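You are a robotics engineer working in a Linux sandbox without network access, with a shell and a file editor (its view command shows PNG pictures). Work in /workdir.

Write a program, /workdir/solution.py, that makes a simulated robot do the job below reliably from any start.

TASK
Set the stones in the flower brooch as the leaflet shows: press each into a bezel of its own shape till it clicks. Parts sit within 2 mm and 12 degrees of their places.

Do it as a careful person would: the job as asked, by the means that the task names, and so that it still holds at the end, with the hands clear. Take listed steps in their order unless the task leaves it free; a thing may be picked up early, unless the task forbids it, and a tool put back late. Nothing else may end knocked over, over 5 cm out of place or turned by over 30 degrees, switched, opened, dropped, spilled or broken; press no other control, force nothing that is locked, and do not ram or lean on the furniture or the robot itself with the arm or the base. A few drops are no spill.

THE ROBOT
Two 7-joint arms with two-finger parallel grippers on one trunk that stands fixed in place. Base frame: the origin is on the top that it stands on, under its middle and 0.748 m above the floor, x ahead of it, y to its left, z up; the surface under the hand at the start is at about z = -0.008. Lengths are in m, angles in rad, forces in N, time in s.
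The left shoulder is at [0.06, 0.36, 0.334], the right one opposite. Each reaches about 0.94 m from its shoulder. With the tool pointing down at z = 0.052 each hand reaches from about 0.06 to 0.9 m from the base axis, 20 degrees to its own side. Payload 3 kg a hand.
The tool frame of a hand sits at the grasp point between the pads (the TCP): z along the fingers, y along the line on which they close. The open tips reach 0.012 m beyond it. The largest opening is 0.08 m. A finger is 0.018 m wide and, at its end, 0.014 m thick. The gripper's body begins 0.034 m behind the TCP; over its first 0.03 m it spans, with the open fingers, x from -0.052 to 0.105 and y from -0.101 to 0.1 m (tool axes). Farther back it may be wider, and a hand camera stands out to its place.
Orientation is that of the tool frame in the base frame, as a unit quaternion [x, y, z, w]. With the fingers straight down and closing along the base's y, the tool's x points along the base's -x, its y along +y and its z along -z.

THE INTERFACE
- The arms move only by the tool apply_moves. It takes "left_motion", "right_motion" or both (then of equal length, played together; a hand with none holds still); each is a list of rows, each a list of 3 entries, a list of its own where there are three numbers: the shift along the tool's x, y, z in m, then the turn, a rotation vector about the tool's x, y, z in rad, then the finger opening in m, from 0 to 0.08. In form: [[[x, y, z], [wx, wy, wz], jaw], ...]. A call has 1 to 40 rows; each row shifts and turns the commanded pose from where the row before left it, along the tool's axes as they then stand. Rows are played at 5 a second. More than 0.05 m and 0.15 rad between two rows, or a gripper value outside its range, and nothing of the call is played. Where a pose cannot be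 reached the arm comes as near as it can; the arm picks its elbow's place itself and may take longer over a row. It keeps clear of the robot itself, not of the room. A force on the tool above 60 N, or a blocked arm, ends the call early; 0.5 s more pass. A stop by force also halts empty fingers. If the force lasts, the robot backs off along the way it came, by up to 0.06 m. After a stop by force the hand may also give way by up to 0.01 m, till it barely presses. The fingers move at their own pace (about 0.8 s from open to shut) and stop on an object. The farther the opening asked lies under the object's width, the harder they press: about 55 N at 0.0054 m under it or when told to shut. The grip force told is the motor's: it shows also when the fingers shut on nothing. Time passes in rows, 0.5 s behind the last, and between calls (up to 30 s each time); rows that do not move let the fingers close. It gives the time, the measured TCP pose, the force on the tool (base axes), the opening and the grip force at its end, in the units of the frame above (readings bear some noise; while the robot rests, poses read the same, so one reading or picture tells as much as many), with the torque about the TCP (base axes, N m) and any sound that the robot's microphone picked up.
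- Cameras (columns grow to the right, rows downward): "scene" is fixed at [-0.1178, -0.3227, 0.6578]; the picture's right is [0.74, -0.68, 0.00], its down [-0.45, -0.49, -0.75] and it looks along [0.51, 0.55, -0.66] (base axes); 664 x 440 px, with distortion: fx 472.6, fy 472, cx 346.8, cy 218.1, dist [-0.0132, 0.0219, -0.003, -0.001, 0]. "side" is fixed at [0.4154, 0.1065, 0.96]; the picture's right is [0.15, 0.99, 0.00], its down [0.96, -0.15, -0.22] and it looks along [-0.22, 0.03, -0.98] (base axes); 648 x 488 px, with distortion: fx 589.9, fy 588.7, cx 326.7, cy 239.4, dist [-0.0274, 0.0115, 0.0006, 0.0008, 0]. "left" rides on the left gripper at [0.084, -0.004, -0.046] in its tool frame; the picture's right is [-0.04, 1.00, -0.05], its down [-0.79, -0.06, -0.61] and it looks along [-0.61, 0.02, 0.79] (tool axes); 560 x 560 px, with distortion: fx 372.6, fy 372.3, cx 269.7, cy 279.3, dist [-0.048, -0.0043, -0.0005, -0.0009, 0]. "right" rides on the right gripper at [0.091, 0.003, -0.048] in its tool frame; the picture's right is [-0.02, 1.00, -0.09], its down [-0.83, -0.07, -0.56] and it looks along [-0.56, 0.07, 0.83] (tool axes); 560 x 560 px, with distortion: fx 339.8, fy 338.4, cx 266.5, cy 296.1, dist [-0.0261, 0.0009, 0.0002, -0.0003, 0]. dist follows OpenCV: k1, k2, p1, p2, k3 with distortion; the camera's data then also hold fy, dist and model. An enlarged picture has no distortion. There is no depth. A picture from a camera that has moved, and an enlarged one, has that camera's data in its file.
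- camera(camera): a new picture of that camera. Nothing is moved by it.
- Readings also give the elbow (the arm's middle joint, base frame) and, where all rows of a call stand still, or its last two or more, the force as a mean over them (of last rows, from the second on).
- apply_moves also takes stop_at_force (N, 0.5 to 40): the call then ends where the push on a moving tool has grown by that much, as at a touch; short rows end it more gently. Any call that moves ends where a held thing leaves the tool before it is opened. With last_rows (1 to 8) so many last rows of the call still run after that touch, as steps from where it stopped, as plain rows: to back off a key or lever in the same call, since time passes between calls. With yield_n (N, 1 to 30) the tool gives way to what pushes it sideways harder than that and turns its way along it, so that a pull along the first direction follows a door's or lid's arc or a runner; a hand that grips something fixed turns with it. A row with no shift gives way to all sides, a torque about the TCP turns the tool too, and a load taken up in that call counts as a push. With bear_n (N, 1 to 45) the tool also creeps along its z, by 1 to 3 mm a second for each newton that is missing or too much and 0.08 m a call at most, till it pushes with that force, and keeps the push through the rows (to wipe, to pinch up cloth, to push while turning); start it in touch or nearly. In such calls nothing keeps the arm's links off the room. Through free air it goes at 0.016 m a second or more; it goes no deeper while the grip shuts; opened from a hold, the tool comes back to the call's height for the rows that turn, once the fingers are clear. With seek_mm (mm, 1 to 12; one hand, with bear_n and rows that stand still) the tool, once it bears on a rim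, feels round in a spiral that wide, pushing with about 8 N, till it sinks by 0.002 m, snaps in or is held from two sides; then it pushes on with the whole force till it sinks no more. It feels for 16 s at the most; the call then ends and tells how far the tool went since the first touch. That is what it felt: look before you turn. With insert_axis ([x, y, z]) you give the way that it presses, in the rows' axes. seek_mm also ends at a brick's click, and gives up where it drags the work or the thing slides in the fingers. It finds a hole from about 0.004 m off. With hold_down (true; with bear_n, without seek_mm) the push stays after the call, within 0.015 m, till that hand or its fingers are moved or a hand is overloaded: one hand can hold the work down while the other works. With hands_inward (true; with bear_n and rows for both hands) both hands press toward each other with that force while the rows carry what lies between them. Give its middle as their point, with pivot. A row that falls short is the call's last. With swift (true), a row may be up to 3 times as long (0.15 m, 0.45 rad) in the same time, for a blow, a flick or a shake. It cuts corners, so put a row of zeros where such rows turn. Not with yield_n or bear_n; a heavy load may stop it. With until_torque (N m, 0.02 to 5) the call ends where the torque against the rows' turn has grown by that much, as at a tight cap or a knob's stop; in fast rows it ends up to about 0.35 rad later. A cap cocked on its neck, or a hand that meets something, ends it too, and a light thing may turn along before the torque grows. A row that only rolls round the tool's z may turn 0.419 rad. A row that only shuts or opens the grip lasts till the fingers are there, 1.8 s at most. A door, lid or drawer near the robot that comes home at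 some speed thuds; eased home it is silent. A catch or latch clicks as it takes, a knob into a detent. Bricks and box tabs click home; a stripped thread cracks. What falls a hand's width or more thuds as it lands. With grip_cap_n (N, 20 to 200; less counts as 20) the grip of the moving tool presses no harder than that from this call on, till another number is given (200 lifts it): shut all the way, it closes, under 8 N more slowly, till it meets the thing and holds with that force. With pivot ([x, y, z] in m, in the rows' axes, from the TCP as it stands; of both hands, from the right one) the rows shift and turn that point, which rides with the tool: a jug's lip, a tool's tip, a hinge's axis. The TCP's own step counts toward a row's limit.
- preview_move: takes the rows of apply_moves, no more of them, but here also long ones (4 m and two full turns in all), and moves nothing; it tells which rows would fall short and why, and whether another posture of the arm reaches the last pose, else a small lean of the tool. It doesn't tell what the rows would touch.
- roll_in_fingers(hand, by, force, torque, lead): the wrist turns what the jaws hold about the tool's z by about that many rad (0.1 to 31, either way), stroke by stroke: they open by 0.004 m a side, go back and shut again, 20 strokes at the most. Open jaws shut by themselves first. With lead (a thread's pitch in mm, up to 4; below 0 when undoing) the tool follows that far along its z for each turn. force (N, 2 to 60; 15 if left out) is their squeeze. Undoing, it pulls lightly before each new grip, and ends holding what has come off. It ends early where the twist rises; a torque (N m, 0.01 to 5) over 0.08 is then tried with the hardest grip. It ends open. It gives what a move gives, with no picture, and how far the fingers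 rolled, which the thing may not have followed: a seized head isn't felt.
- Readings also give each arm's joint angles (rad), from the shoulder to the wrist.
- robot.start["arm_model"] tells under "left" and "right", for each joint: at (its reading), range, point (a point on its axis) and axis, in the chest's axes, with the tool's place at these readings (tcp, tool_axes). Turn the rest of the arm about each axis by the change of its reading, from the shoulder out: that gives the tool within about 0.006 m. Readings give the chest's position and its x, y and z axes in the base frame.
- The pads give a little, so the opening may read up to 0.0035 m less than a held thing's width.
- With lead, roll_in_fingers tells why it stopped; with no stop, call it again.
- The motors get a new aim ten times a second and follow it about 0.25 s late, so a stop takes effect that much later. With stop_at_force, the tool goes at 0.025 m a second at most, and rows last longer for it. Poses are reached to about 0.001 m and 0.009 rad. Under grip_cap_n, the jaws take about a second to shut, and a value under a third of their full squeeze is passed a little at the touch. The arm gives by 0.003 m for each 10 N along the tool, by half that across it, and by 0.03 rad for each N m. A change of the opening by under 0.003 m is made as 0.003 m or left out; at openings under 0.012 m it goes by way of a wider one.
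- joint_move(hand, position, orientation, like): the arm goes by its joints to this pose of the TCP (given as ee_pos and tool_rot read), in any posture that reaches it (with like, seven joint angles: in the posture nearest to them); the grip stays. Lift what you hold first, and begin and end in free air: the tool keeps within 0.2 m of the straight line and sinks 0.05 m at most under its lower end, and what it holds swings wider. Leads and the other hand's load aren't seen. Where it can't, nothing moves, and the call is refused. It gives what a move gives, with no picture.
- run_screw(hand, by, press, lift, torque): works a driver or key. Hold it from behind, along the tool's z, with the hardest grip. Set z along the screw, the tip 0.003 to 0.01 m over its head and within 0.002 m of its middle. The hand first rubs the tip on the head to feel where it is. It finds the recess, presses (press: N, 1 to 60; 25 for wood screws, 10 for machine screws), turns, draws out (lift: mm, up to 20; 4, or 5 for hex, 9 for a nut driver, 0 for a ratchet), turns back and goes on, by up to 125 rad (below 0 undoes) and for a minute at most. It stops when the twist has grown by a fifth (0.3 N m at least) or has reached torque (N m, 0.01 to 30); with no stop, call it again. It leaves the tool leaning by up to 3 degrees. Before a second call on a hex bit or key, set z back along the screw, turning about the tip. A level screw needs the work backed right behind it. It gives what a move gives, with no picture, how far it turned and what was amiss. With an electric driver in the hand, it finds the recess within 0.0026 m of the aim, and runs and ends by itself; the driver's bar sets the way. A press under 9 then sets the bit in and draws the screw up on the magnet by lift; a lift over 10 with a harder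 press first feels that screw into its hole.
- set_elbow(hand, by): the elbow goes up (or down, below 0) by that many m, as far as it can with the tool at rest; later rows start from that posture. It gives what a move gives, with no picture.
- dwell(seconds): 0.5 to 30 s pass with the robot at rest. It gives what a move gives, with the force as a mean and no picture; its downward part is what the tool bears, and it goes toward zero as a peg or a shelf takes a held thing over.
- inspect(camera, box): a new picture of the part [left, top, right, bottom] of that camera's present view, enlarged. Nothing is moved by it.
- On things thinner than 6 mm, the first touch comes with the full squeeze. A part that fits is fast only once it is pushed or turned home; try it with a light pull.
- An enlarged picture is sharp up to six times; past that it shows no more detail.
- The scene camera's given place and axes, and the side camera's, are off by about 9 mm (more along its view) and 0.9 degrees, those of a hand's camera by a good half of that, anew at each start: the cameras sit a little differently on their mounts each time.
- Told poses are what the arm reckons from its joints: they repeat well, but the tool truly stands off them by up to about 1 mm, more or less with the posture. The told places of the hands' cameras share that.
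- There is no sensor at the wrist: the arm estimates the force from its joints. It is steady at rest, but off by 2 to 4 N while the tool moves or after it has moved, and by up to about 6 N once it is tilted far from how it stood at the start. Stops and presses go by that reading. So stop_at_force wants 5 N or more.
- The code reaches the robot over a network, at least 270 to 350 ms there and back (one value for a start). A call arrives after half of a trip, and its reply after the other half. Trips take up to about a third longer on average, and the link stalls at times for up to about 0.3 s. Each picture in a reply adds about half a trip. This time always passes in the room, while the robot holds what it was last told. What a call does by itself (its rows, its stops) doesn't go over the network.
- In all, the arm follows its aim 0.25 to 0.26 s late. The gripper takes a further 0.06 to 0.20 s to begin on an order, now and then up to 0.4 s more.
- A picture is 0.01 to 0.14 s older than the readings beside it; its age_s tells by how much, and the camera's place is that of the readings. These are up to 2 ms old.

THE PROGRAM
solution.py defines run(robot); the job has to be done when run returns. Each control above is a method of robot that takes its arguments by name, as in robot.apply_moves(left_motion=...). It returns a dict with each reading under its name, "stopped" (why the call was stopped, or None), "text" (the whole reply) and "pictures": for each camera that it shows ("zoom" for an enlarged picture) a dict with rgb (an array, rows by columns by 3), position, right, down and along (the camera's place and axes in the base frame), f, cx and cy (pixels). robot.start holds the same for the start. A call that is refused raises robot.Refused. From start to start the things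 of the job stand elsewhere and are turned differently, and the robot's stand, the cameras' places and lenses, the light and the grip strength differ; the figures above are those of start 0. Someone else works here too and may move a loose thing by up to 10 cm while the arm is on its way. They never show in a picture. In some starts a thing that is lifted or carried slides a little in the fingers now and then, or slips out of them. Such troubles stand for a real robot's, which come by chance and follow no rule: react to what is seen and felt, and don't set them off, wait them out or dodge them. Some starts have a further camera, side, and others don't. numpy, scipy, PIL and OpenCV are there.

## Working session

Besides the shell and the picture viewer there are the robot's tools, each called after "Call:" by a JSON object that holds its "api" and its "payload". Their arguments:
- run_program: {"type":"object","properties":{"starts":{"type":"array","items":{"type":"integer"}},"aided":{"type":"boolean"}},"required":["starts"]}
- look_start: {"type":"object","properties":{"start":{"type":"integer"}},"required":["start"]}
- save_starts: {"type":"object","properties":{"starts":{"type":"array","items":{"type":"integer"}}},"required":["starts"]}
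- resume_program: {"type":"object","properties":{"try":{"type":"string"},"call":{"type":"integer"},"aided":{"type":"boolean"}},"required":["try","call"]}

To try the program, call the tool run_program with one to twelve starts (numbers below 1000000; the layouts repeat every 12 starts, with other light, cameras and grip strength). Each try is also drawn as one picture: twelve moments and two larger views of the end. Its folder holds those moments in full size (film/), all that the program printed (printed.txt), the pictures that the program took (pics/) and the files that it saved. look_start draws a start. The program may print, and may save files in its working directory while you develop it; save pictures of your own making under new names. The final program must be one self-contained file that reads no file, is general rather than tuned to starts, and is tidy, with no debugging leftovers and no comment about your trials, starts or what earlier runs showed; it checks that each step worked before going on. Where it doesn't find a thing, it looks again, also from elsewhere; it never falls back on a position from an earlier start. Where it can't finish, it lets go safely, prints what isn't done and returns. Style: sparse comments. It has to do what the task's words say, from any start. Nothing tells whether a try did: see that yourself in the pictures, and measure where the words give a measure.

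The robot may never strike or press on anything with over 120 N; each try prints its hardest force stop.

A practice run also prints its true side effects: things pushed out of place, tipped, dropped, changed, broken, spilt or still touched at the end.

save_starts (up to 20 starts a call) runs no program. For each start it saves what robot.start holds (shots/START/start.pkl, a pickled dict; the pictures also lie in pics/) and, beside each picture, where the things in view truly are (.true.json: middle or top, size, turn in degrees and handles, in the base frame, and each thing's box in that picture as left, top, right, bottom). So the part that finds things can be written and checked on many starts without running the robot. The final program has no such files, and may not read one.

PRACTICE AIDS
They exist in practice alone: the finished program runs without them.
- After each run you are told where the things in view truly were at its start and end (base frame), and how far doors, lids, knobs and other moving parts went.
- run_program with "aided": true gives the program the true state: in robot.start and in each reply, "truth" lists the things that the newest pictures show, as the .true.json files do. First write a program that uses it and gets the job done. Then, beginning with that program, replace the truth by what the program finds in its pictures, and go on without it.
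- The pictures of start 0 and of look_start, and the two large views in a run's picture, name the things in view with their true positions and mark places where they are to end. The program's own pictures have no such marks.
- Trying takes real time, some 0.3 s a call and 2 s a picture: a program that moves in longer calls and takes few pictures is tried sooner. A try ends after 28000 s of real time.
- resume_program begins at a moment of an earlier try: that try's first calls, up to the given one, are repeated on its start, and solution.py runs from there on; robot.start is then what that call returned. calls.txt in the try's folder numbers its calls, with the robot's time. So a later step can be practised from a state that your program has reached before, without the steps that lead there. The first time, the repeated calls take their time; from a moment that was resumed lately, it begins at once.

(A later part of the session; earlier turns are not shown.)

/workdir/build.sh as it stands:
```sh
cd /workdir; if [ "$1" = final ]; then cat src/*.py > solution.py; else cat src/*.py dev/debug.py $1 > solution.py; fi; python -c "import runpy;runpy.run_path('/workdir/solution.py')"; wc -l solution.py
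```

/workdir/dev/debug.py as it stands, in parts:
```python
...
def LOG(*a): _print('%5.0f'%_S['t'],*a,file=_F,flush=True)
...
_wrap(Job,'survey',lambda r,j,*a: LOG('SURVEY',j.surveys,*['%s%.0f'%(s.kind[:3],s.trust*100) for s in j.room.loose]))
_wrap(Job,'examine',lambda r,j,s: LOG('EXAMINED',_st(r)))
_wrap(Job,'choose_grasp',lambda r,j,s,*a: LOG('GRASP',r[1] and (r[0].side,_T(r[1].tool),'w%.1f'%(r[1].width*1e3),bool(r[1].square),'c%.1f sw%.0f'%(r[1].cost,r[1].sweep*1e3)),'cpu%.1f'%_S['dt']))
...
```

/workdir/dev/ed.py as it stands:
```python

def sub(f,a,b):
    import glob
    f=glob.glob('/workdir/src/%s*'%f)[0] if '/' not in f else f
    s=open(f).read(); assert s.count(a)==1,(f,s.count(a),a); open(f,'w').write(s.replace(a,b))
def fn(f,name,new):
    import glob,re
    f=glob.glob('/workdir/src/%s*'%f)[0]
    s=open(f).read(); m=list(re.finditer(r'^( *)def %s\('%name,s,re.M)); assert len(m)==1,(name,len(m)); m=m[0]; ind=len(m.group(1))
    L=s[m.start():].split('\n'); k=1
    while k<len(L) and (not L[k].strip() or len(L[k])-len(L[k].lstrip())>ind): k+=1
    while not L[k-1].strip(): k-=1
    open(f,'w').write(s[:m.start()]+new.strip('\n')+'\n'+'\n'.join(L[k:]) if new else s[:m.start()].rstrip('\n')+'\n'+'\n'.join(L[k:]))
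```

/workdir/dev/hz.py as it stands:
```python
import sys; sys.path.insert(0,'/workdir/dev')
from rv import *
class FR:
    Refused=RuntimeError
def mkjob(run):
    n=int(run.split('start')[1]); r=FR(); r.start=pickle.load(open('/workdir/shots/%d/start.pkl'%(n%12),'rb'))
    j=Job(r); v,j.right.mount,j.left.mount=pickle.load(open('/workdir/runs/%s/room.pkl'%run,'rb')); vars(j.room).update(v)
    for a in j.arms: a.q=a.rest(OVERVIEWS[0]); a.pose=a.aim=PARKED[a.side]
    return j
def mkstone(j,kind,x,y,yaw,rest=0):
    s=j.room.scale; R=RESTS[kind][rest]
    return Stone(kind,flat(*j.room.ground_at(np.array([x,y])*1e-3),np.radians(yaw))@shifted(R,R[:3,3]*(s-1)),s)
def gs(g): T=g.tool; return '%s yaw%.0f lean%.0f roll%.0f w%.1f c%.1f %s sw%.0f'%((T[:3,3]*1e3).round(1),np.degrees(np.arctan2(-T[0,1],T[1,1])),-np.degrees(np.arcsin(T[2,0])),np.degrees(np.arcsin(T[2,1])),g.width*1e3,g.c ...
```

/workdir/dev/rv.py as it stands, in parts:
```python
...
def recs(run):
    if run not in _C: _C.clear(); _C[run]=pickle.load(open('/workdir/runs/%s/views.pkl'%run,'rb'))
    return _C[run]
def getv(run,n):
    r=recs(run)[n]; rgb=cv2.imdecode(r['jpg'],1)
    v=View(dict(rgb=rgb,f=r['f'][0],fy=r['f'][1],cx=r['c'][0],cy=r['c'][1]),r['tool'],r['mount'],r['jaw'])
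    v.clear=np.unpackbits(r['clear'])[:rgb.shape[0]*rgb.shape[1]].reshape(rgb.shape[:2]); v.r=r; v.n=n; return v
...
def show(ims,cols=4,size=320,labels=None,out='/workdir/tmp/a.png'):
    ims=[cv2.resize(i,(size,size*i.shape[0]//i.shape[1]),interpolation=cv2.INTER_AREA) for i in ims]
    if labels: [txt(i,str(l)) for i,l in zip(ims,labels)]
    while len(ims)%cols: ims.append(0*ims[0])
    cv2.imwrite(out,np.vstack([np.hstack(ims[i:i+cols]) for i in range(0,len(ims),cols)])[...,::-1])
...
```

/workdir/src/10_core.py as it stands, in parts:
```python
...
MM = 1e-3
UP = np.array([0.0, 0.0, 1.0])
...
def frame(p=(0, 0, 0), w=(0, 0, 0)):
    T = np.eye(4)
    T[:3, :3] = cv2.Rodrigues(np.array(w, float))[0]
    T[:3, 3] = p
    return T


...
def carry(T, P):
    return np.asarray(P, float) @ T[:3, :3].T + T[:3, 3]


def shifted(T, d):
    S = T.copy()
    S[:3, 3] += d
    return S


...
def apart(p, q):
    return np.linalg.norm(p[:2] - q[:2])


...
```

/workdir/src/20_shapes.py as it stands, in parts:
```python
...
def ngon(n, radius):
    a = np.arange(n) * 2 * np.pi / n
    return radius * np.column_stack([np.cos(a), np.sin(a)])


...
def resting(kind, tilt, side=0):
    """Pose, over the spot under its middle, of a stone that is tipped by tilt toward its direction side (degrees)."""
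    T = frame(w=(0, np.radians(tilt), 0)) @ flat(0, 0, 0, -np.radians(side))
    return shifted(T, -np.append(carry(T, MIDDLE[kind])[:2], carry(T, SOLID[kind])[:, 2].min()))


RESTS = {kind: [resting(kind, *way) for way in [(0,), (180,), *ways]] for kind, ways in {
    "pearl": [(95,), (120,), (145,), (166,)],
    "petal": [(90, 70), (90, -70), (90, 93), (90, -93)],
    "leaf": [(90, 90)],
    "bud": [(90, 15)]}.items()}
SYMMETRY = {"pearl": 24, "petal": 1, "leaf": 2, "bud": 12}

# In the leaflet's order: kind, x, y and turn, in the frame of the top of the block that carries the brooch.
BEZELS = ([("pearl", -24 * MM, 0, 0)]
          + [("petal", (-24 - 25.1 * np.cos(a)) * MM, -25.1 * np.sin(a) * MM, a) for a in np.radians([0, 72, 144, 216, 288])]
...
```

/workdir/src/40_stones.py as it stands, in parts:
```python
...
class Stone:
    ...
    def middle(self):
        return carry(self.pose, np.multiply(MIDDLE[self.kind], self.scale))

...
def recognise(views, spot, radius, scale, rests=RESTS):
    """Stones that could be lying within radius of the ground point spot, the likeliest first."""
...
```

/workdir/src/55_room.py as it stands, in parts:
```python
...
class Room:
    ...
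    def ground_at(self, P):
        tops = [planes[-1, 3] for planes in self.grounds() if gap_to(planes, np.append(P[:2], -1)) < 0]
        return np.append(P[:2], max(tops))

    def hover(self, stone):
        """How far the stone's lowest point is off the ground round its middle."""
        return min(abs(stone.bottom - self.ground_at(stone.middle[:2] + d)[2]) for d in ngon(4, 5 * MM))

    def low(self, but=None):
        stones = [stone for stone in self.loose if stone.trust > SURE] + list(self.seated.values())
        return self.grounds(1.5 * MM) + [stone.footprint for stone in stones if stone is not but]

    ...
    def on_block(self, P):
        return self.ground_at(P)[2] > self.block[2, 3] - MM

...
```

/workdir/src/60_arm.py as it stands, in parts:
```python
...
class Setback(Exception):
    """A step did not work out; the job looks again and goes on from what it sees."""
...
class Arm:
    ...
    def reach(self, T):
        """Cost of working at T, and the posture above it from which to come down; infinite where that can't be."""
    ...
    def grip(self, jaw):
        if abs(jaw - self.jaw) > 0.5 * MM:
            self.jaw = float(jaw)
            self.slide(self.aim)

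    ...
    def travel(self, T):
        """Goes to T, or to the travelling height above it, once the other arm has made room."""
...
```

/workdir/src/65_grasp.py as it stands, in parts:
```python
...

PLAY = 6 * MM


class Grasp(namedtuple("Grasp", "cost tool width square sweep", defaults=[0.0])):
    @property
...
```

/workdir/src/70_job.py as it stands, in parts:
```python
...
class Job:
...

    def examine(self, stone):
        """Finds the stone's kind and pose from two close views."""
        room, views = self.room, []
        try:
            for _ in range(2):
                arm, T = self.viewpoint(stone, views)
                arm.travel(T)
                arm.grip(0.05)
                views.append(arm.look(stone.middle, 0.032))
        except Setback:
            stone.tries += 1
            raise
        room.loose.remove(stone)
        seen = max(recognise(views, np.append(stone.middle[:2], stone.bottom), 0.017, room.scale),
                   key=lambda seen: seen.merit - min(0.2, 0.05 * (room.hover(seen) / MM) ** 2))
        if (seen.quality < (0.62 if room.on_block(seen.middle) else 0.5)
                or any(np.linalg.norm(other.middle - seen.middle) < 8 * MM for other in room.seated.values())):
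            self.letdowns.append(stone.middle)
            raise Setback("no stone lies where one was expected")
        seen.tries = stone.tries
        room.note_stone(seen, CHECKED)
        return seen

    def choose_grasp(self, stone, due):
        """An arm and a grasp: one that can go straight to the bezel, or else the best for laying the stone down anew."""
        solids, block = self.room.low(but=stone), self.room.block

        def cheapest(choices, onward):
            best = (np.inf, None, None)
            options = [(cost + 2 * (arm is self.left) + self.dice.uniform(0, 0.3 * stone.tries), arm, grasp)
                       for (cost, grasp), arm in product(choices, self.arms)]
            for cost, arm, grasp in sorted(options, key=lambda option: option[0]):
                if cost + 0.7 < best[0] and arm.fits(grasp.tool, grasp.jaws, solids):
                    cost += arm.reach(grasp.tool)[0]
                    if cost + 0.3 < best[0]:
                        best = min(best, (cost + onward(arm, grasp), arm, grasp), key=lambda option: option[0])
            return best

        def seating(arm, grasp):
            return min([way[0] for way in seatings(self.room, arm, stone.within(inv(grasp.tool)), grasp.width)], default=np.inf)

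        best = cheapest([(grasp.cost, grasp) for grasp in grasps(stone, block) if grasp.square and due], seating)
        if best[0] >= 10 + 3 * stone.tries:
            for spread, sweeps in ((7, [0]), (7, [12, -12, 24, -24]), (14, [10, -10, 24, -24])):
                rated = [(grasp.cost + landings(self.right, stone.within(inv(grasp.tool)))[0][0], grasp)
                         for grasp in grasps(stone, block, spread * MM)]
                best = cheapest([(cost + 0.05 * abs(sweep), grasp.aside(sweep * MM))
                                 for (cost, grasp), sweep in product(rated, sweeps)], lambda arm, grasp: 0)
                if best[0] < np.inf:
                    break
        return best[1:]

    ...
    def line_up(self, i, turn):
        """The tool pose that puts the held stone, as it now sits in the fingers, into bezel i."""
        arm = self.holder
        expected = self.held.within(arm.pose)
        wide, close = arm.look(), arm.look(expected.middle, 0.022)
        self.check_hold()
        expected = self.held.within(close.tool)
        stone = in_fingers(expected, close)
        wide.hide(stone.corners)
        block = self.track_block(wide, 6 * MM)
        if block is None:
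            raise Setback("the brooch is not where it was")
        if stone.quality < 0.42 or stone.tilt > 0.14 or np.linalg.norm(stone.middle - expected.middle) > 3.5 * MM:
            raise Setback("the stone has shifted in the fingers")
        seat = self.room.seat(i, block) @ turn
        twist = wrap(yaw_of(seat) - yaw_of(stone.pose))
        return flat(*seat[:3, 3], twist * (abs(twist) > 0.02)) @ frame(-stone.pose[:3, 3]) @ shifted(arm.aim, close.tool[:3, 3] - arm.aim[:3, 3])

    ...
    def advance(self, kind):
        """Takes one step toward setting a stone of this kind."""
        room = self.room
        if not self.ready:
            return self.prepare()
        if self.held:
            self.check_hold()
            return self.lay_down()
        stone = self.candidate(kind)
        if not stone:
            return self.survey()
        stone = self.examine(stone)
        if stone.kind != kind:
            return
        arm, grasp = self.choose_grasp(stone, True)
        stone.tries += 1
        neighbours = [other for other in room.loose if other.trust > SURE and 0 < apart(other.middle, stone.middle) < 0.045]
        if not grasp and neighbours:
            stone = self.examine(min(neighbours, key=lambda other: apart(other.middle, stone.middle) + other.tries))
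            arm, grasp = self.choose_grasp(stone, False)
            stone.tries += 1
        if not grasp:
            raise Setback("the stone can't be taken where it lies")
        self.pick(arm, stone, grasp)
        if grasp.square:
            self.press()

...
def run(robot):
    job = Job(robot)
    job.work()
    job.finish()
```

```bash
cd /workdir && python - <<'E'
exec(open('dev/ed.py').read())
sub('70',"        if stone.quality < 0.42 or stone.tilt > 0.14 or np.linalg.norm(stone.middle - expected.middle) > 3.5 * MM:",
"""        slid = np.linalg.norm(stone.middle - expected.middle)
        if stone.quality < 0.55 - 0.1 * self.held.tries or stone.tilt > 0.14 or slid > 2.8 * MM:""")
sub('20','''SYMMETRY = {"pearl": 24, "petal": 1, "leaf": 2, "bud": 12}
''','''SYMMETRY = {"pearl": 24, "petal": 1, "leaf": 2, "bud": 12}
TUMBLED = {kind: RESTS[kind] + [resting(kind, tilt, side) for tilt in (15, 35, 55, 75, 105, 125, 145, 165)
                                for side in range(0, 360 // SYMMETRY[kind], 60 if tilt in (15, 165) else 30)] for kind in RESTS}
''')
fn('55','hover','''
    def hover(self, stone):
        """How far the stone's lowest point is off the ground round its middle; on the brooch, any height goes."""
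        if self.on_block(stone.middle):
            return max(0.0, self.block[2, 3] - stone.bottom)
        return min(abs(stone.bottom - self.ground_at(stone.middle[:2] + d)[2]) for d in ngon(4, 5 * MM))
''')
fn('65','aside','''
    def aside(self, sweep, lift):
        """The same grasp, higher and off centre: one finger sweeps the stone to the middle as it closes."""
        return self._replace(tool=shifted(self.tool @ frame((0, sweep, 0)), lift * UP), square=False, sweep=sweep)
''')
sub('65','PLAY = 6 * MM\n','''PLAY = 6 * MM
# Ever rougher grasps for a stone in a tight place: how far out on the pads it may sit, lift and sweeps (mm).
LAST_RESORTS = [(7, 0, [0]), (7, 2, [0]), (7, 0, [12, -12, 24, -24]), (14, 0, [10, -10, 24, -24]), (14, 3, [0, 10, -10])]
''')
sub('70','for spread, sweeps in ((7, [0]), (7, [12, -12, 24, -24]), (14, [10, -10, 24, -24])):','for spread, lift, sweeps in LAST_RESORTS:')
sub('70','grasp.aside(sweep * MM)','grasp.aside(sweep * MM, lift * MM)')
sub('70','def examine(self, stone):','def examine(self, stone, kind):')
sub('70','"""Finds the stone\'s kind and pose from two close views."""','"""Finds the stone\'s kind and pose from two close views; for the kind sought, any tilt is tried."""')
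sub('70','''        seen = max(recognise(views, np.append(stone.middle[:2], stone.bottom), 0.017, room.scale),
                   key=lambda seen: seen.merit - min(0.2, 0.05 * (room.hover(seen) / MM) ** 2))
        if (seen.quality < (0.62 if room.on_block(seen.middle) else 0.5)
                or any(np.linalg.norm(other.middle - seen.middle) < 8 * MM for other in room.seated.values())):
''','''        spot, guesses = np.append(stone.middle[:2], stone.bottom), []
        for rests in (RESTS, {kind: TUMBLED[kind]}):
            guesses += [guess for guess in recognise(views, spot, 0.017, room.scale, rests)
                        if all(np.linalg.norm(other.middle - guess.middle) > 8 * MM for other in room.seated.values())]
            seen = max(guesses, key=lambda guess: guess.merit - min(0.2, 0.05 * (room.hover(guess) / MM) ** 2), default=None)
            if seen and seen.quality > 0.72:
                break
        if not seen or seen.quality < (0.62 if room.on_block(seen.middle) else 0.5):
''')
sub('70','stone = self.examine(stone)','stone = self.examine(stone, kind)')
sub('70','''            stone = self.examine(min(neighbours, key=lambda other: apart(other.middle, stone.middle) + other.tries))
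''','''            stone = min(neighbours, key=lambda other: apart(other.middle, stone.middle) + other.tries)
            stone = self.examine(stone, stone.kind)
''')
sub('20','TUMBLED = {kind: RESTS[kind] + [resting(kind, tilt, side) for tilt in (15, 35, 55, 75, 105, 125, 145, 165)\n                                for','TUMBLED = {kind: [resting(kind, tilt, side) for tilt in (15, 35, 55, 75, 105, 125, 145, 165)\n                  for')
sub('/workdir/dev/debug.py',"lambda r,j,s: LOG('EXAMINED'","lambda r,j,s,k: LOG('EXAMINED'")
E
cat > tmp/drop.py <<'E'

_press=Job.press; _D={'n':0}
def _p(j):
    rng=_D.setdefault('rng',np.random.default_rng(int(j.room.scale*1e9)))
    if len(j.room.seated)>=_D['n']:
        _D['n']=len(j.room.seated)+rng.integers(1,3); arm=j.holder
        P=carry(j.room.block,(rng.uniform(-.065,.065),rng.uniform(-.035,.035),0))
        T=shifted(arm.aim,(P-arm.aim[:3,3])*(1,1,0))
        if arm.reach(T)[0]<8:
            arm.travel(T); arm.grip(.025); arm.grip(0); LOG('INJECT drop at',P*1e3); raise Setback('INJECTED')
    return _press(j)
Job.press=_p
E
sh build.sh tmp/drop.py
```

```text
1663 solution.py
```

Call:
{"api": "run_program", "payload": {"starts": [11,4,9,3], "aided": true}}

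```text
start 11: the program ran to its end; ended at 2339 s after 1272 calls; force stops 0; side effects: none; picture: runs/020_start11/film.png
truly, at the start (base frame, m): blue petal stone middle [0.303, -0.044, 0.015], turned -75.0 degrees; blue petal stone middle [0.07, 0.053, 0.002], turned -15.0 degrees; blue petal stone middle [0.367, -0.06, 0.015], turned 85.0 degrees; blue petal stone middle [0.284, 0.241, 0.015], turned 29.0 degrees; blue petal stone middle [0.111, 0.194, 0.002], turned -90.0 degrees; green leaf stone middle [0.229, -0.11, 0.015], turned 178.0 degrees; green leaf stone middle [0.338, 0.11, 0.015], turned 50.0 degrees; pink bud stone middle [0.345, 0.083, 0.015], turned 87.0 degrees; pink bud stone middle [0.218, 0.222, 0.015], turned -105.0 degrees; brooch pearl middle [0.305, 0.319, 0.004], turned -160.0 degrees; pink tiara crystal middle [0.405, -0.166, 0.012], turned -32.0 degrees; green tiara crystal middle [0.42, -0.211, 0.012], turned -52.0 degrees; leaflet middle [0.682, -0.258, 0.129], turned -77.0 degrees; leaflet middle [0.525, 0.229, 0.129], turned -87.0 degrees; round tiara pearl middle [0.378, -0.226, 0.013], turned -72.0 degrees; round tiara pearl middle [0.323, -0.196, 0.013], turned -72.0 degrees
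truly, at the end (base frame, m): blue petal stone middle [0.251, 0.062, 0.032], turned -141.0 degrees; blue petal stone middle [0.232, 0.128, 0.032], turned -76.0 degrees; blue petal stone middle [0.228, 0.076, 0.032], turned 67.0 degrees; blue petal stone middle [0.211, 0.104, 0.032], turned -5.0 degrees; blue petal stone middle [0.262, 0.115, 0.032], turned -149.0 degrees; green leaf stone middle [0.23, -0.113, 0.015], turned 178.0 degrees; green leaf stone middle [0.338, 0.107, 0.015], turned 50.0 degrees; pink bud stone middle [0.346, 0.081, 0.015], turned 87.0 degrees; pink bud stone middle [0.219, 0.22, 0.015], turned -105.0 degrees; brooch pearl middle [0.238, 0.101, 0.034], turned -150.0 degrees; leaflet middle [0.682, -0.258, 0.129], turned -77.0 degrees; purple cloth middle [0.292, 0.721, 0.019], its own corners [[0.28, 0.73, -0.003], [0.276, 0.62, 0.008], [0.261, 0.67, 0.052], [0.337, 0.849, -0.003]], 26% lying open; green tiara crystal middle [0.42, -0.211, 0.012], turned -52.0 degrees; round tiara pearl middle [0.378, -0.226, 0.013], turned -72.0 degrees; pink tiara crystal middle [0.405, -0.166, 0.012], turned -32.0 degrees; green tiara crystal middle [0.332, -0.24, 0.012], turned -32.0 degrees
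('not set: petal, leaf, leaf, bud, bud',) prints 47 views 480 cpu 655

start 4: the program ran to its end; ended at 1714 s after 865 calls; force stops 0; side effects: none; picture: runs/020_start4/film.png
truly, at the start (base frame, m): blue petal stone middle [0.186, 0.172, -0.003], turned -63.0 degrees; blue petal stone middle [0.431, 0.159, 0.01], turned 98.0 degrees; blue petal stone middle [0.491, -0.101, -0.003], turned -33.0 degrees; blue petal stone middle [0.164, 0.009, -0.003], turned 55.0 degrees; blue petal stone middle [0.411, -0.039, 0.01], turned 114.0 degrees; green leaf stone middle [0.475, 0.161, -0.003], turned -113.0 degrees; green leaf stone middle [0.189, 0.093, -0.003], turned -68.0 degrees; pink bud stone middle [0.452, 0.023, -0.003], turned -115.0 degrees; pink bud stone middle [0.425, 0.117, 0.01], turned 26.0 degrees; brooch pearl middle [0.421, 0.248, 0.011], turned -137.0 degrees; leaflet middle [0.606, 0.185, 0.121], turned -96.0 degrees; leaflet middle [0.599, -0.361, 0.121], turned -95.0 degrees; pink tiara crystal middle [0.369, -0.158, 0.008], turned -62.0 degrees; green tiara crystal middle [0.359, -0.207, 0.008], turned -82.0 degrees; round tiara pearl middle [0.314, -0.198, 0.01], turned -102.0 degrees; round tiara pearl middle [0.28, -0.144, 0.01], turned -102.0 degrees
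truly, at the end (base frame, m): blue petal stone middle [0.345, 0.154, 0.026], turned -171.0 degrees; blue petal stone middle [0.3, 0.131, 0.026], turned 46.0 degrees; blue petal stone middle [0.295, 0.161, 0.026], turned -27.0 degrees; blue petal stone middle [0.407, 0.01, 0.01], turned 40.0 degrees; blue petal stone middle [0.331, 0.126, 0.026], turned 117.0 degrees; green leaf stone middle [0.475, 0.161, -0.003], turned -113.0 degrees; green leaf stone middle [0.189, 0.093, -0.003], turned -68.0 degrees; pink bud stone middle [0.452, 0.023, -0.003], turned -115.0 degrees; pink bud stone middle [0.425, 0.117, 0.01], turned 26.0 degrees; brooch pearl middle [0.319, 0.15, 0.028], turned -145.0 degrees; leaflet middle [0.599, -0.361, 0.121], turned -95.0 degrees; green tiara crystal middle [0.359, -0.207, 0.008], turned -82.0 degrees; pink tiara crystal middle [0.369, -0.158, 0.008], turned -62.0 degrees
('not set: petal, leaf, leaf, bud, bud',) prints 39 views 402 cpu 641

start 9: the program ran to its end; ended at 1950 s after 1246 calls; force stops 0; side effects: none; picture: runs/020_start9/film.png
truly, at the start (base frame, m): blue petal stone middle [0.379, 0.054, 0.014], turned 122.0 degrees; blue petal stone middle [0.49, 0.163, 0.001], turned 46.0 degrees; blue petal stone middle [0.466, 0.067, 0.001], turned 26.0 degrees; blue petal stone middle [0.424, 0.008, 0.014], turned 76.0 degrees; blue petal stone middle [0.328, 0.209, 0.014], turned 9.0 degrees; green leaf stone middle [0.484, 0.12, 0.001], turned 136.0 degrees; green leaf stone middle [0.193, 0.255, 0.001], turned 17.0 degrees; pink bud stone middle [0.393, 0.0, 0.014], turned 41.0 degrees; pink bud stone middle [0.397, 0.148, 0.014], turned 22.0 degrees; brooch pearl middle [0.458,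 0.259, 0.016], turned 168.0 degrees; leaflet middle [0.622, 0.094, 0.131], turned -99.0 degrees; pink tiara crystal middle [0.368, -0.157, 0.012], turned -58.0 degrees; brooch frame middle [0.319, 0.105, 0.023], turned -98.0 degrees; green tiara crystal middle [0.362, -0.204, 0.012], turned -78.0 degrees; black project board middle [0.34, 0.104, 0.01], turned -98.0 degrees; round tiara pearl middle [0.283, -0.15, 0.013], turned -98.0 degrees
truly, at the end (base frame, m): blue petal stone middle [0.344, 0.158, 0.029], turned -152.0 degrees; blue petal stone middle [0.3, 0.147, 0.031], turned -25.0 degrees; blue petal stone middle [0.306, 0.116, 0.031], turned 46.0 degrees; blue petal stone middle [0.337, 0.112, 0.031], turned 117.0 degrees; blue petal stone middle [0.35, 0.14, 0.032], turned -172.0 degrees; green leaf stone middle [0.484, 0.12, 0.001], turned 136.0 degrees; green leaf stone middle [0.193, 0.255, 0.001], turned 17.0 degrees; pink bud stone middle [0.395, 0.004, 0.014], turned 41.0 degrees; pink bud stone middle [0.399, 0.151, 0.014], turned 22.0 degrees; brooch pearl middle [0.324, 0.135, 0.032], turned -178.0 degrees; leaflet middle [0.575, -0.367, 0.131], turned -91.0 degrees; green tiara crystal middle [0.362, -0.204, 0.012], turned -78.0 degrees; pink tiara crystal middle [0.368, -0.157, 0.012], turned -58.0 degrees; round tiara pearl middle [0.319, -0.199, 0.013], turned -98.0 degrees
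('not set: petal, petal, leaf, leaf, bud, bud',) prints 21 views 254 cpu 202

start 3: the program ran to its end; ended at 1496 s after 718 calls; force stops 0; side effects: none; picture: runs/020_start3/film.png
truly, at the start (base frame, m): blue petal stone middle [0.208, -0.054, 0.015], turned -48.0 degrees; blue petal stone middle [0.206, 0.219, 0.002], turned -53.0 degrees; blue petal stone middle [0.423, 0.212, 0.015], turned -19.0 degrees; blue petal stone middle [0.295, -0.075, 0.015], turned -161.0 degrees; blue petal stone middle [0.115, 0.099, 0.002], turned 146.0 degrees; green leaf stone middle [0.342, -0.092, 0.015], turned 109.0 degrees; green leaf stone middle [0.086, 0.146, 0.002], turned 140.0 degrees; pink bud stone middle [0.397, 0.229, 0.015], turned 141.0 degrees; pink bud stone middle [0.437, 0.057, 0.002], turned -27.0 degrees; brooch pearl middle [0.2, 0.139, 0.004], turned -48.0 degrees; leaflet middle [0.572, 0.078, 0.132], turned -93.0 degrees; leaflet middle [0.603, -0.365, 0.132], turned -94.0 degrees; purple cloth middle [0.519, 0.686, 0.02], its own corners [[0.511, 0.697, -0.003], [0.474, 0.594, 0.009], [0.474, 0.646, 0.053], [0.6, 0.794, -0.003]], 26% lying open; pink tiara crystal middle [0.387, -0.185, 0.013], turned -54.0 degrees
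truly, at the end (base frame, m): blue petal stone middle [0.268, 0.114, 0.032], turned -23.0 degrees; blue petal stone middle [0.305, 0.081, 0.032], turned 121.0 degrees; blue petal stone middle [0.275, 0.084, 0.032], turned 49.0 degrees; blue petal stone middle [0.294, 0.129, 0.032], turned -95.0 degrees; blue petal stone middle [0.294, 0.069, 0.03], turned 80.0 degrees; green leaf stone middle [0.343, -0.091, 0.015], turned 109.0 degrees; green leaf stone middle [0.086, 0.146, 0.002], turned 140.0 degrees; pink bud stone middle [0.397, 0.229, 0.015], turned 141.0 degrees; pink bud stone middle [0.437, 0.057, 0.002], turned -27.0 degrees; brooch pearl middle [0.292, 0.103, 0.033], turned 43.0 degrees; leaflet middle [0.603, -0.365, 0.132], turned -94.0 degrees; green tiara crystal middle [0.384, -0.232, 0.013], turned -74.0 degrees; pink tiara crystal middle [0.387, -0.185, 0.013], turned -54.0 degrees; purple cloth middle [0.519, 0.686, 0.02], its own corners [[0.511, 0.697, -0.003], [0.474, 0.594, 0.009], [0.474, 0.646, 0.053], [0.6, 0.794, -0.003]], 26% lying open; round tiara pearl middle [0.34, -0.23, 0.014], turned -94.0 degrees
('not set: petal, leaf, leaf, bud, bud',) prints 29 views 265 cpu 590
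```

```bash
cd /workdir; sh dev/sm 020; for s in 11 4; do echo == $s; sh dev/lg 020_start$s | grep -v "fit pick\|EXAMINED\|PICKED\|INJECTED\|fit line_up\|fit in_f" | sed 's/PUSH \([A-Za-z]*\).*/PUSH \1/; s/\/.*|/|/; s/\/ .*//; s/PRINT petal: no stone lies.*/NOSTONE/' | cut -c1-110 | awk '/NOSTONE/{next} {print}' | head -70; done
```

```text
== 11 refused 50 relays 12 pushfail 13 surveys 6 stops 3: 1 not set: petal, leaf, leaf, bud, bud; 1 pearl: INJECTED; 5 pearl: no stone lies where one was expected; 1 pearl: the stone slipped out of the fingers; 3 petal: INJECTED; 12 petal: a pose is out of reach; 16 petal: no stone lies where one was expected; 1 petal: the fingers did not close on the stone; 3 petal: the stone did not click into its bezel; 1 petal: the stone is no longer under the hand; 3 petal: the stone slipped out of the fingers;
== 3 refused 18 relays 9 pushfail 3 surveys 3 stops 1: 1 not set: petal, leaf, leaf, bud, bud; 1 pearl: INJECTED; 1 pearl: no bezel is in reach; 1 pearl: the stone slipped out of the fingers; 3 petal: INJECTED; 12 petal: a pose is out of reach; 1 petal: no place to look at a stone from; 5 petal: no stone lies where one was expected; 1 petal: the stone has shifted in the fingers; 3 petal: the stone slipped out of the fingers;
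== 4 refused 0 relays 9 pushfail 0 surveys 5 stops 1: 1 not set: petal, leaf, leaf, bud, bud; 1 pearl: INJECTED; 1 pearl: the stone slipped out of the fingers; 5 petal: INJECTED; 23 petal: no stone lies where one was expected; 3 petal: the fingers did not close on the stone; 5 petal: the stone slipped out of the fingers;
== 9 refused 0 relays 18 pushfail 47 surveys 2 stops 2: 1 not set: petal, petal, leaf, leaf, bud, bud; 1 pearl: INJECTED; 1 pearl: the stone slipped out of the fingers; 2 petal: INJECTED; 3 petal: no stone lies where one was expected; 11 petal: the stone did not click into its bezel; 2 petal: the stone slipped out of the fingers;
== 11
 88 rec v[47, 48] pearl [305.7 318.6 3.7] yaw-73 tilt97 q0.76 | TRUE [305. 319. 4.] -160.0 95
 88 GRASP ('right', '[306.1 317.6 17. ] yaw-77 lean-30 roll0', 'w16.8', False, 'c5.6 sw0') cpu2.2
 110 SETDOWN [260.2 -61.9 31.5] yaw40 lean-40 roll0 pearl [258.1 -63.9 18.2] yaw-150 tilt87 q0.00
 131 rec v[50, 51] pearl [258.7 -64.6 17.1] yaw52 tilt96 q0.86 | TRUE [258. -65. 17.] -42.0 95
 131 GRASP ('left', '[256.9 -66.2 27.7] yaw-138 lean-50 roll-0', 'w16.3', False, 'c0.5 sw0') cpu1.2
 154 SETDOWN [266.7 -67.1 24.8] yaw160 lean24 roll0 pearl [258.1 -63.9 19. ] yaw159 tilt22 q0.00
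 180 rec v[53, 54] pearl [259.5 -64. 15.6] yaw2 tilt0 q0.97 | TRUE [259. -64. 16.] -155.0 0
 180 GRASP ('right', '[259.5 -64.1 25.4] yaw-178 lean-0 roll-0', 'w16.3', True, 'c0.0 sw0') cpu1.2
 199 INJECT drop at [277.63 80.57 24.12]
 199 PRINT pearl: the stone slipped out of the fingers
 210 rec v[56, 57] leaf [268.2 51.8 28.6] yaw154 tilt0 q0.36 
 210 rec v[56, 57] pearl [261.8 51.6 33.5] yaw-74 tilt130 q0.37 
 210 PRINT pearl: no stone lies where one was expected
 222 rec v[58, 59] petal [110.9 195. 3.4] yaw-91 tilt90 q0.77 | TRUE [111. 194. 2.] -90.0 90
 222 REFUSED right [306. 268. 146.]
 238 rec v[60, 61] petal [454.1 450.7 -1.1] yaw-142 tilt0 q0.23 
 238 rec v[60, 61] pearl [433.2 427.4 2.8] yaw3 tilt32 q0.33 
 238 PRINT pearl: no stone lies where one was expected
 256 rec v[62, 63] petal [ 207.4 -117. 9.7] yaw-105 tilt1 q0.24 
 256 rec v[62, 63] pearl [ 228.1 -143.5 25.7] yaw-9 tilt57 q0.26 
 256 PRINT pearl: no stone lies where one was expected
 282 rec v[64, 65] leaf [ 63.8 273.8 6. ] yaw32 tilt1 q0.32 
 282 rec v[64, 65] pearl [ 55.6 270.7 8.7] yaw74 tilt124 q0.31 
 282 PRINT pearl: no stone lies where one was expected
 295 rec v[66, 67] leaf [452.1 34. 10.3] yaw-121 tilt179 q0.27 
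 295 rec v[66, 67] pearl [448. 30.9 13.2] yaw-0 tilt39 q0.26 
 295 PRINT pearl: no stone lies where one was expected
 387 rec v[142, 143] pearl [380.6 49.6 16.1] yaw-0 tilt0 q0.98 | TRUE [381. 50. 16.] -163.0 0
 387 GRASP ('right', '[380.6 49.6 25.8] yaw45 lean-0 roll0', 'w16.3', True, 'c0.0 sw0') cpu0.7
 415 PUSH True
 425 rec v[147, 148] petal [302.7 -42.7 14.9] yaw-75 tilt0 q0.94 | TRUE [303. -44. 15.] -75.0 0
 425 GRASP ('right', '[301.8 -39.1 25.7] yaw105 lean-0 roll0', 'w15.4', True, 'c0.0 sw0') cpu0.5
 443 INJECT drop at [252.25 63.45 24.12]
 443 PRINT petal: the stone slipped out of the fingers
 450 rec v[150, 151] petal [253.6 65.5 32.4] yaw-80 tilt0 q0.34 | TRUE [254. 66. 34.] -74.0 18
 450 rec v[150, 151] petal [253. 66.3 32.8] yaw-82 tilt15 q0.36 | TRUE [254. 66. 34.] -74.0 18
 475 rec v[152, 153] petal [366.9 -62. 15.2] yaw85 tilt0 q0.98 | TRUE [367. -60. 15.] 85.0 0
 475 GRASP ('right', '[366.6 -65.7 26. ] yaw85 lean-0 roll-0', 'w15.4', True, 'c0.0 sw0') cpu0.5
 509 PUSH False
 528 PUSH False
 546 PUSH False
 564 PUSH False
 564 PRINT petal: the stone did not click into its bezel
 564 SETDOWN [321.5 -53.4 25.5] yaw120 lean0 roll0 petal [319.6 -50.2 14.8] yaw120 tilt0 q0.00
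 571 ! right F-stop None F [-0.1 -0.1 -1. ] at [321.6 -53.2 26.1] w 0.0139
 582 rec v[163, 164] petal [318.5 -48.7 15. ] yaw120 tilt0 q0.99 | TRUE [318. -47. 15.] 120.0 0
 582 GRASP ('right', '[320.4 -51.9 25.9] yaw120 lean-0 roll0', 'w15.4', True, 'c0.0 sw0') cpu0.5
 617 PUSH False
 635 PUSH False
 653 PUSH False
 672 PUSH False
 672 PRINT petal: the stone did not click into its bezel
 672 SETDOWN [321.2 -53.5 25.6] yaw120 lean0 roll0 petal [319.5 -50.5 14.8] yaw120 tilt0 q0.00
 678 ! right F-stop None F [0.7 0. 0.4] at [321.2 -53.1 26. ] w 0.0139
 690 rec v[174, 175] petal [282. 239.9 15.2] yaw29 tilt0 q0.98 | TRUE [284. 241. 15.] 29.0 0
 690 GRASP ('right', '[278.8 238.1 26. ] yaw29 lean-0 roll0', 'w15.4', True, 'c0.0 sw0') cpu0.5
 717 PUSH True
 731 rec v[179, 180] petal [69.2 53.6 1.7] yaw-15 tilt0 q0.83 | TRUE [70. 53. 2.] -15.0 0
 731 GRASP ('right', '[71.3 56.6 12.9] yaw75 lean-40 roll-0', 'w24.2', False, 'c0.7 sw0') cpu1.3
 744 PRINT petal: the stone is no longer under the hand
 757 rec v[182, 183] petal [69.1 53.9 1.8] yaw-15 tilt0 q0.92 | TRUE [70. 53. 2.] -15.0 0
 757 GRASP ('right', '[71.2 56.8 13. ] yaw75 lean-40 roll-0', 'w24.2', False, 'c0.7 sw0') cpu1.4
 779 SETDOWN [261.1 -64.2 26.2] yaw20 lean-40 roll0 petal [257.5 -64.1 14.8] yaw-70 tilt0 q0.00
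 795 rec v[185, 186] petal [317.9 -48.5 15.1] yaw120 tilt0 q0.98 | TRUE [317. -47. 15.] 120.0 0
 795 GRASP ('right', '[319.8 -51.7 25.9] yaw120 lean-0 roll0', 'w15.4', True, 'c0.0 sw0') cpu0.6
 831 PUSH False
 850 PUSH False
 868 PUSH False
 887 PUSH False
 887 PRINT petal: the stone did not click into its bezel
== 4
 82 rec v[41, 42] pearl [421.3 247.6 10.5] yaw1 tilt0 q0.98 | TRUE [421. 248. 11.] -137.0 0
 82 GRASP ('right', '[421.3 247.6 20.5] yaw136 lean-0 roll0', 'w15.7', True, 'c0.0 sw0') cpu0.7
 101 INJECT drop at [330.67 151.49 18.67]
 101 PRINT pearl: the stone slipped out of the fingers
 110 rec v[44, 45] pearl [330.4 154.3 29.7] yaw-0 tilt0 q0.85 | TRUE [331. 155. 30.] -134.0 0
 110 GRASP ('right', '[330.4 154.3 39.7] yaw105 lean-0 roll-0', 'w15.7', False, 'c0.0 sw0') cpu3.7
 127 SETDOWN [263.7 -6.2 20.2] yaw100 lean0 roll0 pearl [263.7 -6.4 10.7] yaw-5 tilt0 q0.00
 144 rec v[47, 48] pearl [263.7 -6.4 10.4] yaw-2 tilt0 q0.93 | TRUE [264. -6. 11.] -139.0 0
 144 GRASP ('right', '[263.7 -6.4 20.4] yaw-2 lean-0 roll0', 'w15.7', True, 'c0.0 sw0') cpu0.8
 171 PUSH True
 187 rec v[52, 53] petal [163. 8. -3.2] yaw54 tilt0 q0.85 | TRUE [164. 9. -3.] 55.0 0
 187 GRASP ('right', '[160.9 5.2 7.9] yaw-126 lean-0 roll0', 'w14.9', True, 'c0.0 sw0') cpu0.6
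 207 INJECT drop at [336.99 89.18 18.67]
 207 PRINT petal: the stone slipped out of the fingers
 217 rec v[55, 56] leaf [327.7 90.9 21.3] yaw129 tilt1 q0.44 
 217 rec v[55, 56] petal [330.3 89.8 22.8] yaw-49 tilt170 q0.44 
 244 rec v[57, 58] petal [431.5 157.1 9.9] yaw98 tilt0 q0.95 | TRUE [431. 159. 10.] 98.0 0
 244 GRASP ('right', '[431.9 154.2 21. ] yaw98 lean-10 roll0', 'w14.9', False, 'c0.1 sw0') cpu1.2
 259 SETDOWN [260.6 -25. 20.3] yaw80 lean-10 roll0 petal [261.1 -21.8 9.7] yaw80 tilt0 q0.00
 277 rec v[60, 61] petal [261.7 -21.8 9.8] yaw80 tilt0 q0.97 | TRUE [262. -20. 10.] 80.0 0
 277 GRASP ('right', '[261.1 -25.3 20.8] yaw80 lean-0 roll-0', 'w14.9', True, 'c0.0 sw0') cpu0.5
 306 PUSH True
 318 rec v[65, 66] petal [411.3 -40.8 9.9] yaw114 tilt0 q0.93 | TRUE [411. -39. 10.] 114.0 0
 318 GRASP ('right', '[412.8 -44. 20.9] yaw114 lean-0 roll0', 'w14.9', True, 'c0.0 sw0') cpu0.4
 337 INJECT drop at [283.32 119.46 18.67]
 337 PRINT petal: the stone slipped out of the fingers
 344 rec v[68, 69] petal [281.7 121.9 24.3] yaw113 tilt1 q0.89 | TRUE [281. 124. 24.] 113.0 0
 344 GRASP ('right', '[279.2 124.1 39. ] yaw-157 lean-20 roll10', 'w23.3', False, 'c2.7 sw0') cpu1.6
 362 PRINT petal: the fingers did not close on the stone
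 372 rec v[71, 72] petal [282.4 123.3 24.4] yaw99 tilt0 q0.96 | TRUE [282. 125. 24.] 100.0 0
 372 GRASP ('right', '[281.4 126. 39.1] yaw-156 lean-20 roll10', 'w22.5', False, 'c3.6 sw0') cpu1.6
 390 PRINT petal: the fingers did not close on the stone
 405 rec v[74, 75] petal [ 490.2 -100.3 -2.9] yaw-33 tilt0 q0.93 | TRUE [ 491. -101. -3.] -33.0 0
 405 GRASP ('right', '[ 489.9 -101.9 7.9] yaw-63 lean-10 roll0', 'w16.4', False, 'c1.7 sw0') cpu1.4
 422 SETDOWN [370.5 -22.5 19.9] yaw-0 lean-10 roll0 petal [369.4 -21.6 9.7] yaw30 tilt0 q0.00
 440 rec v[77, 78] petal [369.8 -22.8 9.8] yaw-0 tilt0 q0.98 | TRUE [371. -23. 10.] 0.0 0
 440 GRASP ('right', '[366.2 -22.8 20.8] yaw180 lean-0 roll-0', 'w14.9', True, 'c0.0 sw0') cpu0.4
 467 PUSH True
 478 rec v[82, 83] petal [280.7 124.6 24.3] yaw93 tilt0 q0.95 | TRUE [281. 126. 24.] 93.0 0
 478 GRASP ('right', '[280.1 127.4 38.8] yaw18 lean20 roll-9', 'w22.5', False, 'c3.5 sw0') cpu1.7
 494 PRINT petal: the fingers did not close on the stone
 505 rec v[85, 86] petal [184.8 173.2 -2.9] yaw-63 tilt0 q0.90 | TRUE [186. 172. -3.] -63.0 0
 505 GRASP ('right', '[183.2 176.4 8.1] yaw117 lean-0 roll-0', 'w14.9', True, 'c0.0 sw0') cpu0.5
 523 INJECT drop at [287.59 161.29 18.67]
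 523 PRINT petal: the stone slipped out of the fingers
 531 rec v[88, 89] petal [294.4 162.7 26.4] yaw-26 tilt1 q0.71 | TRUE [295. 162. 26.] -26.0 0
 531 rec v[88, 89] petal [294.2 162.6 25.8] yaw-25 tilt9 q0.48 | TRUE [295. 162. 26.] -26.0 0
 560 rec v[90, 91] petal [281.4 128.5 24.3] yaw74 tilt0 q0.87 | TRUE [282. 130. 24.] 74.0 0
 560 GRASP ('right', '[277. 119.5 37.3] yaw-121 lean-0 roll-0', 'w15.3', False, 'c1.9 sw0') cpu3.7
 578 SETDOWN [363.4 -12.5 22.4] yaw120 lean0 roll0 petal [369.4 -21.3 9.7] yaw-45 tilt0 q0.00
 599 rec v[93, 94] petal [369. -20.4 9.7] yaw-46 tilt0 q0.97 | TRUE [370. -21. 10.] -46.0 0
 599 GRASP ('right', '[366.5 -17.8 20.8] yaw-46 lean-0 roll-0', 'w14.9', True, 'c0.0 sw0') cpu0.5
 633 PUSH True
 696 rec v[144, 145] petal [243.1 128.5 11.9] yaw65 tilt0 q0.90 | TRUE [244. 130. 10.] 65.0 180
 696 GRASP ('right', '[239. 131.7 23.5] yaw155 lean-53 roll-0', 'w23.3', False, 'c0.9 sw0') cpu1.2
 713 SETDOWN [378.6 -12. 20.1] yaw-140 lean30 roll0 petal [369.6 -21.2 13.5] yaw130 tilt97 q0.00
 735 rec v[147, 148] petal [367.8 -18.1 11.2] yaw130 tilt90 q0.82 | TRUE [367. -17. 10.] 130.0 90
 735 GRASP ('right', '[365.1 -19.2 18.7] yaw40 lean10 roll-0', 'w22.4', False, 'c1.7 sw0') cpu0.7
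 750 SETDOWN [372.2 -17.8 19.9] yaw40 lean-48 roll0 petal [369.6 -21.2 13.6] yaw147 tilt32 q0.00
 772 rec v[150, 151] petal [371.2 -19.5 9.9] yaw148 tilt0 q1.00 | TRUE [370. -19. 10.] 148.0 0
 772 GRASP ('right', '[374.2 -21.4 20.9] yaw148 lean-0 roll0', 'w14.9', True, 'c0.0 sw0') cpu0.5
 791 INJECT drop at [305.15 189.67 18.67]
 791 PRINT petal: the stone slipped out of the fingers
 802 rec v[153, 154] petal [303.9 191.7 22.7] yaw152 tilt179 q0.80 | TRUE [303. 193. 24.] 152.0 0
 802 rec v[153, 154] petal [321.8 178.4 21. ] yaw-97 tilt34 q0.43 
 802 GRASP ('right', '[303.6 194.3 35.6] yaw122 lean20 roll0', 'w16.4', False, 'c2.4 sw0') cpu1.2
 832 SETDOWN [367.9 -20.8 21.6] yaw-160 lean20 roll0 petal [369.6 -21.2 9.7] yaw-130 tilt0 q0.00
 852 rec v[156, 157] petal [369. -20.7 10. ] yaw-151 tilt0 q0.96 | TRUE [368. -21. 10.] -151.0 0
 852 GRASP ('right', '[374.7 -17.5 21. ] yaw29 lean-0 roll0', 'w14.9', True, 'c0.6 sw0') cpu0.5
 880 PUSH True
```

```bash
cd /workdir && cat > dev/lc <<'E'
#!/bin/sh
sh /workdir/dev/lg $1 | grep -v "fit pick\|EXAMINED\|PICKED\|INJECTED\|fit line_up\|fit in_f\|slipped out" | sed 's/PUSH \([A-Za-z]*\).*/PUSH \1/; s/\/.*|/|/; s/\/ .*//; s/PRINT [a-z]*: no stone lies.*/NOSTONE/' | cut -c1-110 | awk -v a=${2:-0} -v b=${3:-99999} '$1>=a && $1<=b'
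E
for s in 9 3; do echo == $s; grep -A4 "INJECT drop" runs/020_start$s/log.txt | grep "rec\|INJECT d" | sed 's/\/.*|/|/' | cut -c1-140; done; sh dev/lc 020_start3 1100 1250; sh dev/lc 020_start4 1500 | grep -v "q0.[2-4]"
```

```text
== 9
  100 INJECT drop at [324.87 143.69  23.23]
  106   rec v[44, 45] pearl [329.7 142.5  34.3] yaw-0 tilt0 q0.94 | TRUE brooch pearl [329. 142.  35.] 168.0 0
  302 INJECT drop at [290.38 132.82  23.23]
  310   rec v[66, 67] petal [297.3 143.8  26. ] yaw-24 tilt1 q0.45 / leaf t0 0.30 petal t179 0.24 
  310   rec v[66, 67] petal [309.9 118.7  36.4] yaw56 tilt75 q0.41 | TRUE brooch pearl [322. 132.  32.] -176.0 0
  777 INJECT drop at [346.39 148.84  23.23]
  784   rec v[136, 137] petal [252.9 155.8  14.2] yaw107 tilt0 q0.99 | TRUE blue petal stone [253. 157.  14.] 107.0 0
== 3
  107 INJECT drop at [284.16 112.5   23.67]
  114   rec v[48, 49] pearl [284.9 111.8  34.8] yaw1 tilt0 q0.96 | TRUE brooch pearl [285. 112.  35.] -47.0 0
  288 INJECT drop at [280.59  82.46  23.67]
  299   rec v[67, 68] petal [273.4  85.4  31.5] yaw-136 tilt180 q0.49 | TRUE blue petal stone [273.  85.  33.] -135.0 12
  299   rec v[67, 68] petal [273.7  85.   33.2] yaw-135 tilt12 q0.84 | TRUE blue petal stone [273.  85.  33.] -135.0 12
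  474 INJECT drop at [329.69 134.29  23.67]
  486   rec v[86, 87] petal [204.4 219.8   2.2] yaw-53 tilt0 q0.95 | TRUE blue petal stone [206. 219.   2.] -53.0 0
  826 INJECT drop at [267.59 104.45  23.67]
  833   rec v[117, 118] petal [266.7 114.   31.3] yaw-23 tilt0 q0.68 | TRUE blue petal stone [268. 114.  32.] -23.0 0
  833   rec v[117, 118] petal [273.6  82.6  31.5] yaw49 tilt1 q0.85 | TRUE blue petal stone [275.  84.  32.] 49.0 0
 1214 REFUSED left [ 70. -166. 179.]
 1216 REFUSED left [ -2. -169. 203.]
 1229 REFUSED left [ 10. -173. 172.]
 1229 REFUSED left [ -11. -191. 187.]
 1231 REFUSED left [ -5. -173. 184.]
 1231 PRINT petal: a pose is out of reach
 1231 REFUSED left [ -43. -191. 197.]
 1231 REFUSED left [ -29. -180. 198.]
 1247 REFUSED left [ -1. -185. 181.]
 1247 REFUSED left [ 4. -185. 181.]
 1247 REFUSED left [ 6. -179. 176.]
 1247 PRINT petal: a pose is out of reach
 1247 REFUSED left [ -2. -191. 177.]
 1247 REFUSED left [ 40. -157. 207.]
 1532 rec v[385, 386] petal [302.6 194.8 25.6] yaw-139 tilt90 q0.72 | TRUE [301. 195. 25.] -139.0 90
 1532 GRASP ('right', '[301.4 195.8 36.1] yaw112 lean-30 roll0', 'w23.4', False, 'c3.4 sw0') cpu0.7
 1548 SETDOWN [377.2 -15.6 22.8] yaw-140 lean32 roll0 petal [369.5 -21.3 14.7] yaw-61 tilt33 q0.00
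 1556 ! right F-stop None F [2. 0.8 2.7] at [377.1 -16.1 30.1] w 0.0099
 1569 NOSTONE
 1591 NOSTONE
 1611 rec v[392, 393] petal [331.5 125.1 26.5] yaw117 tilt0 q0.90 | TRUE [331. 126. 26.] 117.0 0
 1611 rec v[392, 393] petal [331.4 125. 25.7] yaw115 tilt13 q0.55 | TRUE [331. 126. 26.] 117.0 0
 1611 NOSTONE
 1633 NOSTONE
 1653 rec v[396, 397] petal [299.3 129.8 26.7] yaw46 tilt0 q0.88 | TRUE [300. 131. 26.] 46.0 0
 1653 rec v[396, 397] petal [299.3 130.3 25.7] yaw45 tilt8 q0.55 | TRUE [300. 131. 26.] 46.0 0
 1653 NOSTONE
 1674 rec v[398, 399] leaf [290.4 94.5 21.6] yaw-149 tilt179 q0.54 
 1674 NOSTONE
 1694 NOSTONE
 1714 PRINT not set: petal, leaf, leaf, bud, bud
```

```bash
cd /workdir && cat > tmp/t.py <<'E'
exec(open('dev/hz.py').read())
ims=[];L=[]
for run,ns in(('020_start11',[150,151]),('020_start9',[66,67]),('020_start3',[117,118])):
    R=recs(run); sv=[i for i,r in enumerate(R) if r['by']=='survey' and R[i-1]['by']!='survey']
    for n in ns+[sv[-1],11]: ims.append(getv(run,n).rgb); L.append('%s %d'%(run[9:],n))
show(ims,4,300,L)
E
python tmp/t.py
```

```text
(no output)
```

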